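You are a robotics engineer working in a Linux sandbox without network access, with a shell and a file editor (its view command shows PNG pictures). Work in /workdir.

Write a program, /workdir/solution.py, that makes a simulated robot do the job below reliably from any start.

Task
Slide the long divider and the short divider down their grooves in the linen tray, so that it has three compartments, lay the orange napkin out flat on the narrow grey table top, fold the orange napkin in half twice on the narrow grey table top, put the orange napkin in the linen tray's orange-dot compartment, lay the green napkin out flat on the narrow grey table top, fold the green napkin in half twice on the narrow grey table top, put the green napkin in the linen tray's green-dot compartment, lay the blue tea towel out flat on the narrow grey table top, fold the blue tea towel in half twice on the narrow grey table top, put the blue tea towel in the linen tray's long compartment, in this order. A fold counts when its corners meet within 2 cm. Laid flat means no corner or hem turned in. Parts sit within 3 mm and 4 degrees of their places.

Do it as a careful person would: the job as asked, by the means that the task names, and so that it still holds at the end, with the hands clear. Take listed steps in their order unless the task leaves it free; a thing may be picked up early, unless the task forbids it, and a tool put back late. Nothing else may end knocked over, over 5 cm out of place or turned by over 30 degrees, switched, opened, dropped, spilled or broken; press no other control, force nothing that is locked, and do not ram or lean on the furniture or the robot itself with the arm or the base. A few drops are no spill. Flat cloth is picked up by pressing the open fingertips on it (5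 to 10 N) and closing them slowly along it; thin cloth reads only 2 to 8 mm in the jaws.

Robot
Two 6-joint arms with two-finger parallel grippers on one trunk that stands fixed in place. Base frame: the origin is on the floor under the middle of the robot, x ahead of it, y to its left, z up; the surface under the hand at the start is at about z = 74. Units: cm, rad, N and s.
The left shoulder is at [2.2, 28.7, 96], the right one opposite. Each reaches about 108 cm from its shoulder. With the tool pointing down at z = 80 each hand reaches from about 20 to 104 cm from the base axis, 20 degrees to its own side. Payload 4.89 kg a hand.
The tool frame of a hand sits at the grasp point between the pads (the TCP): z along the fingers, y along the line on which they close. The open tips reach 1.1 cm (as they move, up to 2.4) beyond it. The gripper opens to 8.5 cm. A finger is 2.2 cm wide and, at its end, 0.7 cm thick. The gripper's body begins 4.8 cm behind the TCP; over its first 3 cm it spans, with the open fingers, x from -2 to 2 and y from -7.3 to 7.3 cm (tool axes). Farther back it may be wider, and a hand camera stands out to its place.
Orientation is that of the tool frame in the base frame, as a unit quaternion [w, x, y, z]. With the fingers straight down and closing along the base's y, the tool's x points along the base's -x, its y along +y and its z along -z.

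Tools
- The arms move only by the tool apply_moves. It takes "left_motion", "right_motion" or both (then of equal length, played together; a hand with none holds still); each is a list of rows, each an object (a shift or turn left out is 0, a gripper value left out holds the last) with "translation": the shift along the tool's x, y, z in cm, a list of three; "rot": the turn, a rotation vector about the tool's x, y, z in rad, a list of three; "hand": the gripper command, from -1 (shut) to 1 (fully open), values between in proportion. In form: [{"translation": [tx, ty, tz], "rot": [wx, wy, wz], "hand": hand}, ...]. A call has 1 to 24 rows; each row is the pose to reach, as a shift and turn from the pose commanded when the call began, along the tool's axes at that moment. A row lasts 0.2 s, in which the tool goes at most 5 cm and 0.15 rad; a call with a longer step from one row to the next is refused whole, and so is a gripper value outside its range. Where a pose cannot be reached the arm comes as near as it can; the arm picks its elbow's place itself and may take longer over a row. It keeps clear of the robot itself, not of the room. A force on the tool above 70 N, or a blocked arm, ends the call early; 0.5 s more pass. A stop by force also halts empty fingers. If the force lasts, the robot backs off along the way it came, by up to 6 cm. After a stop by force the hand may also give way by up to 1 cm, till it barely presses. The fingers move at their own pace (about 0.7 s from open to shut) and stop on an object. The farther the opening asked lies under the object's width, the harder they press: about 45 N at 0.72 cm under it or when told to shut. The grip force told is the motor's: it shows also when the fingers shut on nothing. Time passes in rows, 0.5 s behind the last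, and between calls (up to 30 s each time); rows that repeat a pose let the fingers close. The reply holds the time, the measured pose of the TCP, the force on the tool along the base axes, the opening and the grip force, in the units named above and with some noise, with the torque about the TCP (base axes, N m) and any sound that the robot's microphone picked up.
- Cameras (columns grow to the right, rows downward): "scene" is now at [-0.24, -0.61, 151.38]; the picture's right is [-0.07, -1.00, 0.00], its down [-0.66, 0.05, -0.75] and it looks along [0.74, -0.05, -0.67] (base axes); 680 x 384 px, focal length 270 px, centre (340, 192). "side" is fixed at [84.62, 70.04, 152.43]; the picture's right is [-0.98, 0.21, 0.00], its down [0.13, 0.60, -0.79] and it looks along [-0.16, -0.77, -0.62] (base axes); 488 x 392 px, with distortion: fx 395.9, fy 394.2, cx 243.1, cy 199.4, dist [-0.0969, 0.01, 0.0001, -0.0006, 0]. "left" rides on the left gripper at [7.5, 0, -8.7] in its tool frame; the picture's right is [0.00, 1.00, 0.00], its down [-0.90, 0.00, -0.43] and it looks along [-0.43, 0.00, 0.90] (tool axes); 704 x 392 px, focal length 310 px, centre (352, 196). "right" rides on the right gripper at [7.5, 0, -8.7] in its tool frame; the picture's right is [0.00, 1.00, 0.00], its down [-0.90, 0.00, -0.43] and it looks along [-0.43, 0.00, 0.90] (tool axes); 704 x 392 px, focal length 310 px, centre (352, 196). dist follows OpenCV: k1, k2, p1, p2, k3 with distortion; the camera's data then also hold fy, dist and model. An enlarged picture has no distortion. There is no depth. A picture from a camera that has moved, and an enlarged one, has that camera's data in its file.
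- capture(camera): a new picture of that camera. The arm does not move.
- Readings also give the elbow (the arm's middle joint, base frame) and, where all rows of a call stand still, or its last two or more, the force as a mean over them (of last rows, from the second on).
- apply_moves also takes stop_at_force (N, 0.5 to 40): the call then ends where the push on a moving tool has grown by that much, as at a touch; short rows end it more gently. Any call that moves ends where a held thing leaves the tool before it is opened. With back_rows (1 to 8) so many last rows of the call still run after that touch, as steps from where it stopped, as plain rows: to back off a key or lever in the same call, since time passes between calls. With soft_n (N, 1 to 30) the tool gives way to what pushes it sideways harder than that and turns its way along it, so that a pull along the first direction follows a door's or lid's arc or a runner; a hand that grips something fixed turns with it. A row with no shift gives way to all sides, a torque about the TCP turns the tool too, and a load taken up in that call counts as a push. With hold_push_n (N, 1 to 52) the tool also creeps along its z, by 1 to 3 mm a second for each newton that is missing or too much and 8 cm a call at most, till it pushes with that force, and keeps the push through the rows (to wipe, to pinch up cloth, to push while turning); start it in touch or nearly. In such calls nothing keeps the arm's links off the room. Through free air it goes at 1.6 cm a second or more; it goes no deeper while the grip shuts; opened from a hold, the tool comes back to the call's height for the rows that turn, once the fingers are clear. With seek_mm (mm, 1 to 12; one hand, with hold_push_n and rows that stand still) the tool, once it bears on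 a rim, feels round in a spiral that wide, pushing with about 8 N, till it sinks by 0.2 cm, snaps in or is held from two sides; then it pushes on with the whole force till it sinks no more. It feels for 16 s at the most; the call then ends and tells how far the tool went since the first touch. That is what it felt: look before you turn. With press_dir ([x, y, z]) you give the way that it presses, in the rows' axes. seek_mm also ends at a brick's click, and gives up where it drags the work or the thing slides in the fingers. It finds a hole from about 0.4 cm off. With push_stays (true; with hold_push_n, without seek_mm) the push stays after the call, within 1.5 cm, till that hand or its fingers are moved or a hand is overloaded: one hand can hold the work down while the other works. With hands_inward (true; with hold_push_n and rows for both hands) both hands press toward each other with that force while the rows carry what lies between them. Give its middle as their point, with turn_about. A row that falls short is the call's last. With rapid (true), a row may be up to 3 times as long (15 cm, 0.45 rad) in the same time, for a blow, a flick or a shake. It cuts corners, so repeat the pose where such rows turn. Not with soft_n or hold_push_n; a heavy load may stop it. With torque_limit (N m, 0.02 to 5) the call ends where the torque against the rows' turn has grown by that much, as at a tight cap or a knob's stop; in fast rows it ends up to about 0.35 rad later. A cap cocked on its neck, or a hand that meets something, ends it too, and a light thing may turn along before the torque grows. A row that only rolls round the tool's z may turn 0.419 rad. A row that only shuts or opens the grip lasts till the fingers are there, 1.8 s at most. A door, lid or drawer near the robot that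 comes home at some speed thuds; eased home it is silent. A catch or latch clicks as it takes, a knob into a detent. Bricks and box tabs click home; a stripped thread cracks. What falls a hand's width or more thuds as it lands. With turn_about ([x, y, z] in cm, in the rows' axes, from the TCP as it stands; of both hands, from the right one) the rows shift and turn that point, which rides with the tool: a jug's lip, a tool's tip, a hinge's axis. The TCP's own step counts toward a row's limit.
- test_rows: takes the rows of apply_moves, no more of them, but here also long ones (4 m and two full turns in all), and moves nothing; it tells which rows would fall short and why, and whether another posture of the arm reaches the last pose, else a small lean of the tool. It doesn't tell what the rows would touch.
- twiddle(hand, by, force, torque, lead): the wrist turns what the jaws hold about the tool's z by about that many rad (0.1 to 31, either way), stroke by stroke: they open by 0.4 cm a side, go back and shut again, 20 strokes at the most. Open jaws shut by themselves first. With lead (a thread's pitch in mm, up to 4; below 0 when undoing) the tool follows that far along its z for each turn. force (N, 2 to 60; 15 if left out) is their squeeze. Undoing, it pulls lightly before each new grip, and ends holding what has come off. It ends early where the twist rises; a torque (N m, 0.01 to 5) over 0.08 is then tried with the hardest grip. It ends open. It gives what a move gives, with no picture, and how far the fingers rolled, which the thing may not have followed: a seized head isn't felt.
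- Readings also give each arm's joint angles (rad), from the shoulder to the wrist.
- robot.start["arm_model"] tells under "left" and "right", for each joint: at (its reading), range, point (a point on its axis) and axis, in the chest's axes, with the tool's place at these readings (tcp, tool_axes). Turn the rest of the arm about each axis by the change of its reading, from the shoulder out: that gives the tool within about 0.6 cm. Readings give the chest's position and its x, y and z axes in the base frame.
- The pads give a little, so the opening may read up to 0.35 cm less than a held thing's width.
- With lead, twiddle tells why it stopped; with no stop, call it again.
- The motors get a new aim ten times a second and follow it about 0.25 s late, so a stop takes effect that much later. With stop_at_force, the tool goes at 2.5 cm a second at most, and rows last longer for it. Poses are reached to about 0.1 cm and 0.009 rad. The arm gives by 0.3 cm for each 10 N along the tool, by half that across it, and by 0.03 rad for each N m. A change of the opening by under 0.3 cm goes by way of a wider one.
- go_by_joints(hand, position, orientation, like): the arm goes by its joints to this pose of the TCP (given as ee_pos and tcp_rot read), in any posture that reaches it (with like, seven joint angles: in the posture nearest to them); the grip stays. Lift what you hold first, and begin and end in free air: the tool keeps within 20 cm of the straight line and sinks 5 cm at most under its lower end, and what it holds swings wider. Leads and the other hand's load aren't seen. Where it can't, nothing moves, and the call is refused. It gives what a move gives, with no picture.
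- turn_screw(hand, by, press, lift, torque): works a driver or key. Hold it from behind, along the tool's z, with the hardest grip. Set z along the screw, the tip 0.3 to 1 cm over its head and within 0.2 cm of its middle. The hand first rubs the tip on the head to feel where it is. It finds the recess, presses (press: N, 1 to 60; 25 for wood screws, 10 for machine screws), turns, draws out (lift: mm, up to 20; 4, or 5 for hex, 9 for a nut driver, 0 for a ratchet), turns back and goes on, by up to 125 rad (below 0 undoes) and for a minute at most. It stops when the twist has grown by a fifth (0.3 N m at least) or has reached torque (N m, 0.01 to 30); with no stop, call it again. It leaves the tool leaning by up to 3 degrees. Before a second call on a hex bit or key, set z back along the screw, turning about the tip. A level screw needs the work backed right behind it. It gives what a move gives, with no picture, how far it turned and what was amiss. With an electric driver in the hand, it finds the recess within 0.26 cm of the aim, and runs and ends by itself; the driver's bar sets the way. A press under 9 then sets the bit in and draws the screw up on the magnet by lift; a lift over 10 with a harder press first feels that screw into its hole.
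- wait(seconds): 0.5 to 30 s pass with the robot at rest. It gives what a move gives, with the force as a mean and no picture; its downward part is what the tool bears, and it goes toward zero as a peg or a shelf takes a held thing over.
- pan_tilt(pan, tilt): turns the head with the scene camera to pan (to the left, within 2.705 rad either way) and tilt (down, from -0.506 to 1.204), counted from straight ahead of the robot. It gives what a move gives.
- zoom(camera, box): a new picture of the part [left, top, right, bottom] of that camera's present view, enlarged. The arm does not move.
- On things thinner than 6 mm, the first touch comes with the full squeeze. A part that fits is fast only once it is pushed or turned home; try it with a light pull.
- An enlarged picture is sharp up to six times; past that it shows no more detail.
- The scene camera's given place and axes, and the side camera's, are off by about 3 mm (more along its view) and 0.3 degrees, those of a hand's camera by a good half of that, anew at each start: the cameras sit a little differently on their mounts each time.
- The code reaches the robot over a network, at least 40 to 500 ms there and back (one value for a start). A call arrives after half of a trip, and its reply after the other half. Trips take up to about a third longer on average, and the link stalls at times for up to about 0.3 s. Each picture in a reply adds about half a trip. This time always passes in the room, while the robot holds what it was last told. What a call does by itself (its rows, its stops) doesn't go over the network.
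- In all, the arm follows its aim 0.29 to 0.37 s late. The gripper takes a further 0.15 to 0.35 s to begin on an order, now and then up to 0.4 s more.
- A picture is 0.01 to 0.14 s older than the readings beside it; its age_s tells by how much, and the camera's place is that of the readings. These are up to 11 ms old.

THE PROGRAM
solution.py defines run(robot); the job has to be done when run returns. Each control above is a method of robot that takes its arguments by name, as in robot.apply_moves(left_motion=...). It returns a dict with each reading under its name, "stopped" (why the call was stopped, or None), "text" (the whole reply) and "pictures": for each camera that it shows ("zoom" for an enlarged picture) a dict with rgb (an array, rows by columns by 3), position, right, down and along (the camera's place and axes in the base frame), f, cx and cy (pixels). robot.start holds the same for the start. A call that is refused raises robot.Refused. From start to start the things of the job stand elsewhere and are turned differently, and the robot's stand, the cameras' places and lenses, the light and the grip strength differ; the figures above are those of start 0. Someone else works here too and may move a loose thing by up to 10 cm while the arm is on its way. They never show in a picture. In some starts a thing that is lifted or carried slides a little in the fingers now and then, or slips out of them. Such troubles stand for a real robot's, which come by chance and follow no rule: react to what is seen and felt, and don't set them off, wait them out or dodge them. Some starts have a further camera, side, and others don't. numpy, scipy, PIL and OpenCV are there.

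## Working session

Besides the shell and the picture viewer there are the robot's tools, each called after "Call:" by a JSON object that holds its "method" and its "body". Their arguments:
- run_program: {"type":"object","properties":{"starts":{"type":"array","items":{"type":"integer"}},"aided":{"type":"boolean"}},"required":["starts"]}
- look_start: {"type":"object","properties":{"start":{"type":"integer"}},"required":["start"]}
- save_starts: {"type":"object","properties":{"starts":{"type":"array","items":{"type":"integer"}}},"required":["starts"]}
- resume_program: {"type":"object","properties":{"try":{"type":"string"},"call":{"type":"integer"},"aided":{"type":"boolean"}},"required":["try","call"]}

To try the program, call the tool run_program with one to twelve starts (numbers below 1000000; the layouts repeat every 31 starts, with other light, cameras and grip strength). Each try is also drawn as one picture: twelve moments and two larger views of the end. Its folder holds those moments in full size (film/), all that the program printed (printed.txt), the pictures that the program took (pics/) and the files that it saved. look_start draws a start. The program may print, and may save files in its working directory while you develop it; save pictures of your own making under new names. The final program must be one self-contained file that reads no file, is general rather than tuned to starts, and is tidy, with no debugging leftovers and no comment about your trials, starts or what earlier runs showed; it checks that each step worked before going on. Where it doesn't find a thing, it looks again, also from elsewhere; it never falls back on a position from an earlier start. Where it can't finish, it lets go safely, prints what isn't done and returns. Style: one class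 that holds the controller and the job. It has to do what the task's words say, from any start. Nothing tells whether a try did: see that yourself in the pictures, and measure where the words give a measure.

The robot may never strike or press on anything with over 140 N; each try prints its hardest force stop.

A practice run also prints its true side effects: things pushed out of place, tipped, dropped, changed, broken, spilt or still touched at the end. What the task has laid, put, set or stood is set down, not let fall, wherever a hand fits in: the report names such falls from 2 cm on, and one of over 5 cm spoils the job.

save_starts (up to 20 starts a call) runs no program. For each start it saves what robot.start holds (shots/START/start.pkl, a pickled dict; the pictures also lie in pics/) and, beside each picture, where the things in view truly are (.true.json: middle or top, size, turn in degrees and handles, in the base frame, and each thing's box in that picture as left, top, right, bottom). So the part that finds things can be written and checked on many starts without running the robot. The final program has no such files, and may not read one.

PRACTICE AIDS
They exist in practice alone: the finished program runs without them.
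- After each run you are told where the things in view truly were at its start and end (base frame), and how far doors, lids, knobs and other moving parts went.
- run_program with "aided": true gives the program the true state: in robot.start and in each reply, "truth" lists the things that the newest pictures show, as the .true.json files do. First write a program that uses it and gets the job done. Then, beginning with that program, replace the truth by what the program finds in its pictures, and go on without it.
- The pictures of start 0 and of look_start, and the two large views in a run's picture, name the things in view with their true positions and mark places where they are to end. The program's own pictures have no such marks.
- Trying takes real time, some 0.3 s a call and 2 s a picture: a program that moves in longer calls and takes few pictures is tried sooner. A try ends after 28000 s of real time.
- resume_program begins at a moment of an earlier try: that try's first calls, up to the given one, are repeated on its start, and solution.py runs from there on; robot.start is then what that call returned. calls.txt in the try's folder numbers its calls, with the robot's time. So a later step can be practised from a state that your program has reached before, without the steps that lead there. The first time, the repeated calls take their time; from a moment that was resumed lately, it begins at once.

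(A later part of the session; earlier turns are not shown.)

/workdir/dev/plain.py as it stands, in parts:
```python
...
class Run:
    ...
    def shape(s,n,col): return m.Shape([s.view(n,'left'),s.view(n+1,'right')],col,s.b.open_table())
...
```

```bash
cd /workdir && cat src/b_motion.py; sed -n 1,60p src/a_head.py
```

```text
class LinenJob:
    """The controller and the job."""

    def __init__(self, robot):
        self.robot = robot
        self.readings = robot.start
        self.white = {name: white_balance(picture["rgb"])
                      for name, picture in robot.start["pictures"].items()}
        self.mount = {name: np.zeros(6) for name in self.white}
        self.setbacks = 0
        self.tray = None
        self.table_left = None
        self.stand_home = None
        self.tugging = False                            # whether a cloth is tugged, to undo a caught pleat

    # ------------------------------------------------------------ the job

    def run(self):
        steps = [("find the linen tray", self.measure_tray)]
        steps += [(f"slide the {divider.name} down its grooves", self.fit_divider, divider) for divider in DIVIDERS]
        steps += [(f"lay out, fold and stow the {cloth.name}", self.put_away, cloth) for cloth in CLOTHS]
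        while steps and self.persist(*steps[0][1:]):
            steps.pop(0)
        if 0 < len(steps) <= len(CLOTHS) and self.stand_home is not None and not self.persist(self.return_stand):
            steps.append(("put the divider stand back",))
        if not self.persist(self.withdraw):
            steps.append(("withdraw the hands",))
        for step in steps:
            print("Not done:", step[0])

    def persist(self, step, *arguments):
        """Tries a step till it works, a few times at most. Returns whether it did."""
        for _ in range(8 if self.readings["clock"] < TIME_LIMIT else 2):
            with self.forgiving():
                step(*arguments)
                return True
        return False

    @contextmanager
    def forgiving(self):
        """Where the enclosed steps fail, the hands let go safely and the program goes on behind them."""
        try:
            yield
        except (Trouble, self.robot.Refused) as trouble:
            print("Setback:", trouble)
            self.setbacks += 1
            with suppress(Trouble, self.robot.Refused):
                self.let_go_safely()

    def let_go_safely(self):
        """Lowers on to the table whatever the hands hold, opens them and lifts them clear."""
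        held = {hand: self.where(hand) for hand in HANDS
                if self.gap(hand) > 0.07 and self.readings[hand + "_grip_force"] > 3}
        if held and min(now[0] for now in held.values()) < TABLE_FRONT + 2:
            self.play(self.plan({hand: [shifted(now, dz=4), shifted(now, dx=20, dz=8)]
                                 for hand, now in held.items()}, 15))
        if held:
            self.play(self.plan({hand: [shifted(self.where(hand), dz=TABLE_Z + 1 - self.where(hand)[2])]
                                 for hand in held}, 2.5), stop_at_force=5)
        self.play({hand: ([self.where(hand)], [self.gap(hand) + 2.4]) for hand in HANDS})
        self.rise(88, *HANDS)

    def withdraw(self):
        self.travel(OPEN, **REST)

    # ------------------------------------------------------------ moving

    def command(self, name, **arguments):
        reply = getattr(self.robot, name)(**arguments)
        if "left_ee_pos" in reply:
            self.readings = reply
        return reply

    def tool_frame(self, hand):
        axes = Rotation.from_quat(np.roll(self.readings[hand + "_tcp_rot"], -1)).as_matrix()
        return np.array(self.readings[hand + "_ee_pos"], float), axes

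    def where(self, hand):
        return pose_of(hand, *self.tool_frame(hand))

    def gap(self, hand):
        return self.readings[hand + "_finger_gap"]

    def force(self, hand):
        return np.array(self.readings.get(hand + "_mean force", self.readings[hand + "_contact_force"]))

    def rows(self, hand, poses, gaps):
        """Rows of apply_moves through these poses, from where the hand is now."""
        origin, start = self.tool_frame(hand)
        axes = tool_axes(poses)
        shifts = (poses[:, :3] - TIP * axes[:, :, 2] - origin) @ start
        turns = Rotation.from_matrix(start.T @ axes)
        rows, shift, turn = [], np.zeros(3), Rotation.identity()
        for k, gap in enumerate(gaps):
            step, twist = shifts[k] - shift, (turn.inv() * turns[k]).as_rotvec()
            shift = shift + unit(step) * min(norm(step), 4.97)
            turn = turn * Rotation.from_rotvec(unit(twist) * min(norm(twist), 0.149))
            rows.append({"translation": shift.round(4).tolist(), "rot": turn.as_rotvec().round(5).tolist()})
            if gap is not None:
                rows[-1]["hand"] = float(np.clip(2 * gap / OPEN - 1, -1, 1))
        return rows

    def play(self, tracks, **options):
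        """Plays tracks, hand -> (poses, gaps). Returns why they were stopped, or None."""
        for hand, (poses, _) in tracks.items():
            if arm_height(hand, np.array(poses)) < min(7.0, arm_height(hand, self.where(hand)) - 0.5):
                raise Trouble(f"the {hand} arm would lie on the table")
        count = max(len(poses) for poses, _ in tracks.values())
        for first in range(0, count, 24):
            part = slice(first, first + 24)
            motions = {hand + "_motion": self.rows(hand, np.array(poses)[part], gaps[part])
                       for hand, (poses, gaps) in tracks.items()}
            stopped = self.command("apply_moves", **motions, **options)["stopped"]
            if stopped:
                return stopped
        return None

    def plan(self, routes, speed):
        """Tracks of equal length through routes, hand -> waypoints; a waypoint is a pose, or
        (pose, gap). The hands reach their k-th waypoints together, at `speed` cm/s at most."""
        last = {hand: self.where(hand) for hand in routes}
        tracks = {hand: ([], []) for hand in routes}
        fine = np.linspace(0, 1, 21)
        for k in range(max(map(len, routes.values()))):
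            legs, cost = {}, np.full(len(fine) - 1, 1e-6)
            for hand, route in routes.items():
                waypoint = route[min(k, len(route) - 1)]
                goal, gap = waypoint if isinstance(waypoint, tuple) else (waypoint, None)
                leg = within_reach(hand, last[hand] + fine[:, None] * (goal - last[hand]))
                axes = tool_axes(leg)
                turns = Rotation.from_matrix(np.swapaxes(axes[:-1], 1, 2) @ axes[1:]).magnitude()
                steps = norm(np.diff(leg[:, :3] - TIP * axes[:, :, 2], axis=0))
                cost = np.max([cost, steps / (0.2 * speed), turns / 0.145], axis=0)
                legs[hand], last[hand] = (leg, gap), goal
            spent = np.concatenate([[0], np.cumsum(cost)])
            marks = np.linspace(0, spent[-1], int(np.ceil(spent[-1])) + 1)[1:]
            for hand, (leg, gap) in legs.items():
                tracks[hand][0].extend(np.array([np.interp(marks, spent, column) for column in leg.T]).T)
                tracks[hand][1].extend([gap] * len(marks))
        return tracks

    def clearance(self, tracks):
        """The least distance between the arms along these tracks."""
        poses = [np.array(tracks[hand][0]) if hand in tracks else self.where(hand) for hand in HANDS]
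        gaps = [gap for _, wanted in tracks.values() for gap in wanted if gap is not None]
        return arm_clearance(*poses, max(gaps or map(self.gap, HANDS))).min()

    def move(self, speed=24.0, **routes):
        """Moves the hands through free air; raises Trouble where they do not get there."""
        tracks = self.plan(routes, speed)
        now = arm_clearance(self.where("left"), self.where("right"))
        if self.clearance(tracks) < min(0.0, now - 0.5):
            raise Trouble("the arms would meet")
        stopped = self.play(tracks)
        if stopped:
            raise Trouble(stopped)
        for hand, (poses, _) in tracks.items():
            if norm(self.where(hand)[:3] - poses[-1][:3]) > 2:
                raise Trouble(f"the {hand} hand fell short")

    def travel(self, gap, **goals):
        """Brings hands to poses over the table, passing wide of each other where need be."""
        for wide in (0, 12, 24):
            routes = {}
            for hand, goal in goals.items():
                start = self.where(hand)
                raised = [shifted(end, dz=max(83 - end[2], 0)) for end in (start, goal)]
                detour = [shifted(end, dy=SIDE[hand] * wide, dz=3) for end in raised] if wide else []
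                routes[hand] = [raised[0]] + [(waypoint, gap) for waypoint in detour + [raised[1], goal]]
            if self.clearance(self.plan(routes, 24)) > 0.5:
                break
        self.move(**routes)

    def feel(self, hand, goal, force, speed=2.5):
        """Moves a hand toward a pose till it meets this force. Returns whether it did."""
        return bool(self.play(self.plan({hand: [goal]}, speed), stop_at_force=force))

    def set_gap(self, gap, *hands):
        self.play({hand: ([self.where(hand)], [gap]) for hand in hands})

    def grip(self, *hands):
        """Shuts the fingers and sees to it that they press."""
        self.set_gap(0, *hands)
        for anew in (False, False, True, False, True):
            weak = [hand for hand in hands if self.readings[hand + "_grip_force"] < 15]
            if weak and anew:
                self.play({hand: ([self.where(hand)], [self.gap(hand) + 0.4]) for hand in weak})
                self.set_gap(0, *weak)
            elif weak:
                self.command("wait", seconds=0.5)

    def holding(self):
        """The hands that have something thin in their fingers."""
        return [hand for hand in HANDS if 0.07 < self.gap(hand) < 2.2]

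    def step_aside(self, hand):
        self.travel(OPEN, **{hand: shifted(REST[hand], dy=12 * SIDE[hand])})

    def lower_by(self, hand, drop, speed=2.5, **options):
        """Lowers a hand straight down from where it is."""
        return self.play(self.plan({hand: [shifted(self.where(hand), dz=-drop)]}, speed), **options)

    def rise(self, z, *hands):
        self.move(**{hand: [shifted(self.where(hand), dz=max(z - self.where(hand)[2], 0))]
                     for hand in hands})

    # ------------------------------------------------------------ looking

    def look(self, hand):
        """A view from a hand's camera, with the fingers and the other arm marked as in the way."""
        picture = self.command("capture", camera=hand)["pictures"][hand]
        view = View(picture, self.white[hand], self.mount[hand])
        view.hide_fingers(self.gap(hand) < 2)
        view.hide_spheres(*arm_spheres(OTHER[hand], self.where(OTHER[hand]), OPEN))
        return view

    def look_ahead(self):
        """A view from the head."""
        picture = self.command("capture", camera="scene")["pictures"]["scene"]
        return View(picture, self.white["scene"], self.mount["scene"])

    def look_at(self, hand, target, height, yaw=0.0, slant=0.3):
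        self.travel(OPEN, **{hand: self.viewpoint(hand, target, height, yaw, slant)})
        return self.look(hand)

    def survey(self):
        """Views of the whole table from both hands, from other places after a setback."""
        shift = (0, -8, 8)[self.setbacks % 3]
        self.travel(OPEN, left=self.viewpoint("left", (82, 5 + shift), 50, 0, 0.38),
                    right=self.viewpoint("right", (82, -55 + shift), 52, 0, 0.38))
        views = [self.look(hand) for hand in HANDS]
        if not self.locate_tray(views[1:], 0.6):
            raise Trouble("the tray is not in sight")
        return views

    @staticmethod
    def viewpoint(hand, target, height, yaw, slant=0.3):
        """The pose from which the hand's camera sees a point of the table `slant` ahead. It swings
        about that point toward the arm's base as far as the arm's reach demands."""
        offset = [*heading(yaw) * (CAMERA_AT[0] - height * np.tan(slant)), height + CAMERA_AT[2] - TIP]
        for lean in np.arange(0, 0.6, 0.02)[:, None] * unit(target[:2] - ARM_BASE[hand][:2]):
            tips = at_height(target, TABLE_Z) + Rotation.from_rotvec([lean[1], -lean[0], 0]).apply(offset)
            if arm_at(hand, pose(tips, tips[2], yaw, lean)).stretch < MAX_STRETCH:
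                break
        return pose(tips, tips[2], yaw, lean)
"""Fits the dividers into the linen tray, then flattens, folds and stows three cloths.

Lengths are in cm and angles in rad, in the robot's base frame. A hand's pose is the array
[x, y, z, yaw, lean_x, lean_y]: the place of the shut finger tips, the turn about the vertical,
and the way and angle by which the fingers lean from straight down.
"""
from collections import namedtuple
from contextlib import contextmanager, suppress
from itertools import combinations, product

import cv2
import numpy as np
from scipy import ndimage
from scipy.optimize import differential_evolution, least_squares
from scipy.spatial.transform import Rotation

HANDS = ("left", "right")
SIDE = {"left": 1, "right": -1}
OTHER = {"left": "right", "right": "left"}

TIP = 2.4                     # from the TCP to the shut finger tips
OPEN = 8.5
TOOL_DOWN = np.diag([-1.0, 1.0, -1.0])
CAMERA_AT = np.array([7.5, 0.0, -8.7])
ARM_BASE = {hand: np.array([6.0, 42.0 * SIDE[hand], 96.0]) for hand in HANDS}
UPPER_ARM, FOREARM, WRIST_OFFSET, WRIST_LINK, HAND_LENGTH = 42.5, 39.2, 13.4, 10.0, 26.6
MAX_STRETCH = 79.5            # from the shoulder to the end of the forearm
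MAX_ROLL = 2.85               # of the last joint
REST = {hand: np.array([50.0, 32.0 * SIDE[hand], 105.0, 0, 0, 0]) for hand in HANDS}

TABLE_Z, TABLE_FRONT, TABLE_BACK = 74.0, 60.0, 106.5
TRAY_SIZE, TRAY_FLOOR_Z, TRAY_RIM_Z = (38.0, 36.8), 74.6, 79.0
DOTS = {"orange": (-9.45, 8.95), "green": (-9.45, -8.95)}        # in the tray's frame
STAND_SIZE, STAND_FLOOR_Z = (5.4, 15.0), 74.5
DIVIDER_HEIGHT, DIVIDER_CHAMFER, DIVIDER_GRIP = 4.8, 0.45, 3.2
DIVIDER_TOP_Z = STAND_FLOOR_Z + DIVIDER_HEIGHT

# A divider looks alike when turned by its period. Its seat, and its rest (a place to stand it for
# a new grip), are in the tray's frame.
Divider = namedtuple("Divider", "name size ribbed period seat rest")
DIVIDERS = (Divider("long divider", (0.6, 35.0), True, 2 * np.pi, (-0.4, 0, 0), (0, 0, 0.75)),
            Divider("short divider", (0.6, 17.3), False, np.pi, (-9.45, 0, np.pi / 2), (8, 0, 0)))

# A cloth's stack is the least that four layers of it read in the jaws. Its compartment is a place in
# the tray's frame, with so much room. It waits for its turn at its parking place, whose y counts
# from the table's left end.
Cloth = namedtuple("Cloth", "name colour size stack compartment room parking")
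CLOTHS = (Cloth("orange napkin", "orange", (27.6, 27.6), 0.225, (*DOTS["orange"], 0), (17.5, 17.3), None),
          Cloth("green napkin", "green", (27.6, 27.6), 0.225, (*DOTS["green"], 0), (17.5, 17.3), (73, -12)),
          Cloth("blue tea towel", "blue", (29.9, 43.6), 0.315, (9.05, 0, 0), (18.3, 35.2), (95, -10)))
TOWEL = CLOTHS[-1]
WORK_WIDTH = 44.0             # of free table that it takes to lay out a napkin
PINCH_GAP, PINCH_DEPTH = 4.5, 2.8                          # the opening, and how much of an edge it takes
HEM_X, GRIP_X = TABLE_FRONT - 2.1, TABLE_FRONT - 0.5       # a hem juts out, and is gripped there
HEM_PITCH, HEM_INSET = 1.08, 1.3
TIME_LIMIT = 3300.0           # s, after which no cloth is laid out anew


class Trouble(Exception):
    """A step did not work out."""
```

View /tmp/a.png

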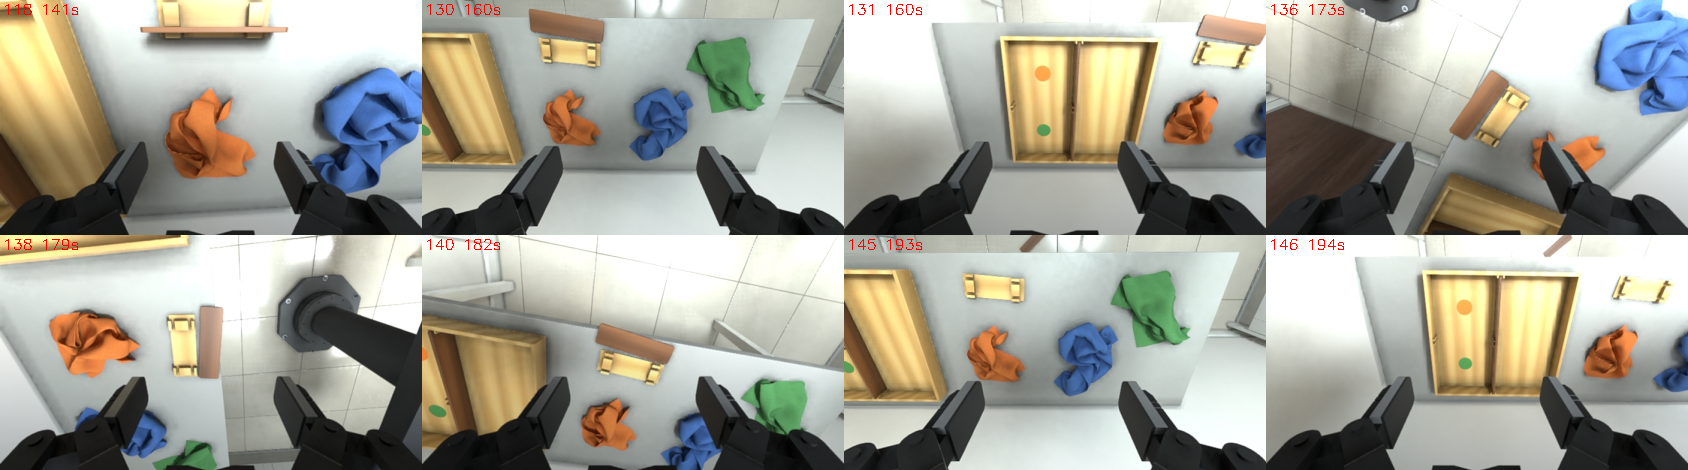

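```bash
cd /workdir && ls runs/036_start82/film; sed -n 1,60p dev/plain.py; for n in 118 130 131; do ls runs/036_start82/pics/${n}_*; done; cat runs/036_start82/pics/118_right.json
```

```text
00_0s.png
01_34s.png
02_58s.png
03_80s.png
04_102s.png
05_128s.png
06_164s.png
07_210s.png
08_267s.png
09_333s.png
10_416s.png
11_501s.png
import sys; sys.path.insert(0,'/workdir/dev'); from t import *
import json,re
class Run:
    def __init__(s,name,tray=None):
        s.d=f'/workdir/runs/{name}'
        s.pics=sorted((int(os.path.basename(f).split('_')[0]),os.path.basename(f).split('_')[1][:-4]) for f in glob.glob(s.d+'/pics/*.png'))
        s.time={int(l.split()[0]):float(l.split()[1]) for l in open(s.d+'/calls.txt')}; s.time[0]=0; s.time={n:s.time.get(n,max(s.time.values())) for n in range(6000)}
        s.white={c:m.white_balance(s.pic(0,c)['rgb']) for c in ('left','right','scene')}
        caps=[int(l.split()[0]) for l in open(s.d+'/calls.txt') if 'capture' in l or 'zoom' in l]; own=[n for n,c in s.pics if n]
        if len(caps)==len(own): T=dict(s.time); s.call=dict(zip(own,caps)); s.time.update({n:T[k] for n,k in zip(own,caps)})
        s.b=m.LinenJob.__new__(m.LinenJob); s.b.tray=None; s.b.table_left=38
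        s.b.locate_tray([s.view(3,'right')],0.6)
    def path(s,n,c): return f'{s.d}/pics/{n:03d}_{c}.png'
    def meta(s,n,c): return json.load(open(s.path(n,c)[:-3]+'json'))
    def pic(s,n,c):
        P=s.meta(n,c); P['rgb']=cv2.imread(s.path(n,c))[:,:,::-1].copy(); return P
    def view(s,n,c):
        P=s.pic(n,c); v=m.View(P,s.white[c],np.zeros(6)); v.P=P
        if c!='scene': v.hide_fingers()
        return v
    def pairs(s):
        "calls n with a view_cloth pair (n left, n+1 right)"
        S=set(s.pics); out=[]
        for n,c in s.pics:
            if c=='left' and (n+1,'right') in S and n:
                a,b=s.meta(n,'left')['position'],s.meta(n+1,'right')['position']
                if a[2]>116 and abs(a[1]-b[1]-26)<2: out.append(n)
        return out
    def shape(s,n,col): return m.Shape([s.view(n,'left'),s.view(n+1,'right')],col,s.b.open_table())
def top(view,y0,half=30,res=0.2):
    X,Y=np.meshgrid(np.arange(104,54,-res),np.arange(y0+half,y0-half,-res),indexing='ij')
    P=view.project(np.stack([X,Y,np.full_like(X,74.3)],-1)).astype(np.float32)
    return np.ascontiguousarray(np.clip(cv2.remap(view.rgb,P[...,0],P[...,1],cv2.INTER_CUBIC)[:,:,::-1]*255,0,255).astype(np.uint8))
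def grid(ims,cols,out='/tmp/a.png'):
    ims=list(ims)+[np.zeros_like(ims[0])]*(-len(ims)%cols)
    cv2.imwrite(out,np.vstack([np.hstack(ims[i:i+cols]) for i in range(0,len(ims),cols)]))
if __name__=='__main__':
    R=Run(sys.argv[1]); col=sys.argv[2]; t0,t1=float(sys.argv[3]),float(sys.argv[4])
    cloth=[c for c in m.CLOTHS if c.colour==col][0]; ims=[]
    for n in R.pairs():
        if not t0<=R.time[n]<=t1: continue
        try: s=R.shape(n,col)
        except m.Trouble as e: print(n,e); continue
        c=s.corners()
        print(n,round(R.time[n]),round(s.area/np.prod(cloth.size),2),m.norm(c-np.roll(c,1,0)).round(1),s.gaps(c).round(1),'front',s.outline[:,0].min().round(1),'hem' if s.hem_corners(cloth.size) is not None else '')
        im=top(s.views[0],s.centre[1],24 if col!='blue' else 28,0.25); cv2.putText(im,str(n),(2,14),0,0.5,(0,0,255),1); ims.append(im)
    grid(ims,9 if col!='blue' else 8)
runs/036_start82/pics/118_right.json
runs/036_start82/pics/118_right.png
runs/036_start82/pics/130_left.json
runs/036_start82/pics/130_left.png
runs/036_start82/pics/131_right.json
runs/036_start82/pics/131_right.png
{"position": [68.99, -18.59, 102.56], "right": [0.0925, 0.9957, -0.0005], "down": [0.8985, -0.0833, 0.431], "along": [0.4291, -0.0403, -0.9023], "f": 310.1, "cx": 352.0, "cy": 196.0, "age_s": 0.052}
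```

```bash
cd /workdir && cat dev/nearedge.py; cat dev/over.py; python3 - <<'E'
import cv2,numpy as np,glob
ims=[]
for s in [83,84,85,86,87,88,89,90,91,92,99]:
    im=cv2.imread(f'runs/036_start{s}/film.png'); h=im.shape[0]
    c=im[620:980,640:1280].copy(); cv2.putText(c,str(s),(5,25),0,0.9,(0,0,255),2); ims.append(c)
ims.append(np.zeros_like(ims[0]))
cv2.imwrite('/tmp/ends.png',np.vstack([np.hstack(ims[i:i+3]) for i in range(0,12,3)]))
E
```

```text
import sys; sys.path.insert(0,'/workdir/dev'); from plain import *
ims=[]
for d in sorted(glob.glob(f'/workdir/runs/{sys.argv[1]}_start*')):
    R=Run(os.path.basename(d)); P=R.pairs(); hands=[(n,c) for n,c in R.pics if c in('left','right')]
    for n in P:
        i=hands.index((n+1,'right'))
        if i+1>=len(hands) or hands[i+1][1]!='right' or R.meta(*hands[i+1])['position'][1]>-30: continue
        for cloth in m.CLOTHS:
            if cloth.colour not in sys.argv[2]: continue
            try: s=R.shape(n,cloth.colour)
            except m.Trouble: continue
            if s.outline[:,0].min()>59.6 or s.area>0.3*np.prod(cloth.size): continue
            row=[]
            for v,side in zip(s.views,(1,-1)):
                X,Y=np.meshgrid(np.arange(63,56,-0.04),np.arange(2.5,-2.5,-0.04)+s.centre[1]+side*(min(cloth.size)/4-0.7),indexing='ij')
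                Q=v.project(np.stack([X,Y,np.full_like(X,74.3)],-1)).astype(np.float32)
                row.append(np.clip(cv2.remap(v.rgb,Q[...,0],Q[...,1],cv2.INTER_CUBIC)[:,:,::-1]*280,0,255).astype(np.uint8))
            im=np.ascontiguousarray(np.hstack(row)); cv2.putText(im,f'{d[-2:]} {n}',(2,14),0,0.5,(0,0,255),1)
            for x in (59.5,58.5,57.5): cv2.line(im,(110,int((63-x)*25)),(140,int((63-x)*25)),(0,0,255))
            ims.append(im)
grid(ims,6)
import sys; sys.path.insert(0,'/workdir/dev'); from plain import *
res={}
for d in sorted(glob.glob(f'/workdir/runs/{sys.argv[1]}_start*'))[int(sys.argv[2])::2]:
    R=Run(os.path.basename(d)); P=R.pairs(); hands=[(n,c) for n,c in R.pics if c in('left','right')]
    for n in P:
        i=hands.index((n,'left'))
        if i<6: continue
        (a,ca),(b,cb)=hands[i-2:i]
        if (ca,cb)!=('left','right') or b!=a+1 or max(R.meta(a,ca)['position'][2],R.meta(b,cb)['position'][2])>95: continue
        va,vb=R.view(a,ca),R.view(b,cb)
        col=max(('orange','green','blue'),key=lambda c:va.mask(c)[150:,200:500].sum()+vb.mask(c)[150:,200:500].sum())
        try: s=R.shape(n,col)
        except m.Trouble: continue
        c=s.corners(); far=c[[0,3]]
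        seen=[m.find_corner(v,col,g,side) for v,g,side in zip((va,vb),far,(1,-1))]
        if any(x is None for x in seen): continue
        seen=np.array(seen); w=m.norm(c[1]-c[2]); L=m.norm(far-c[1:3])
        print(os.path.basename(d)[-2:],col,1 if w>20 else 2,*np.round([*(far-seen)[:,0],*(far-seen)[:,1],*L,*(seen-c[1:3])[:,0]],2),flush=True)
```

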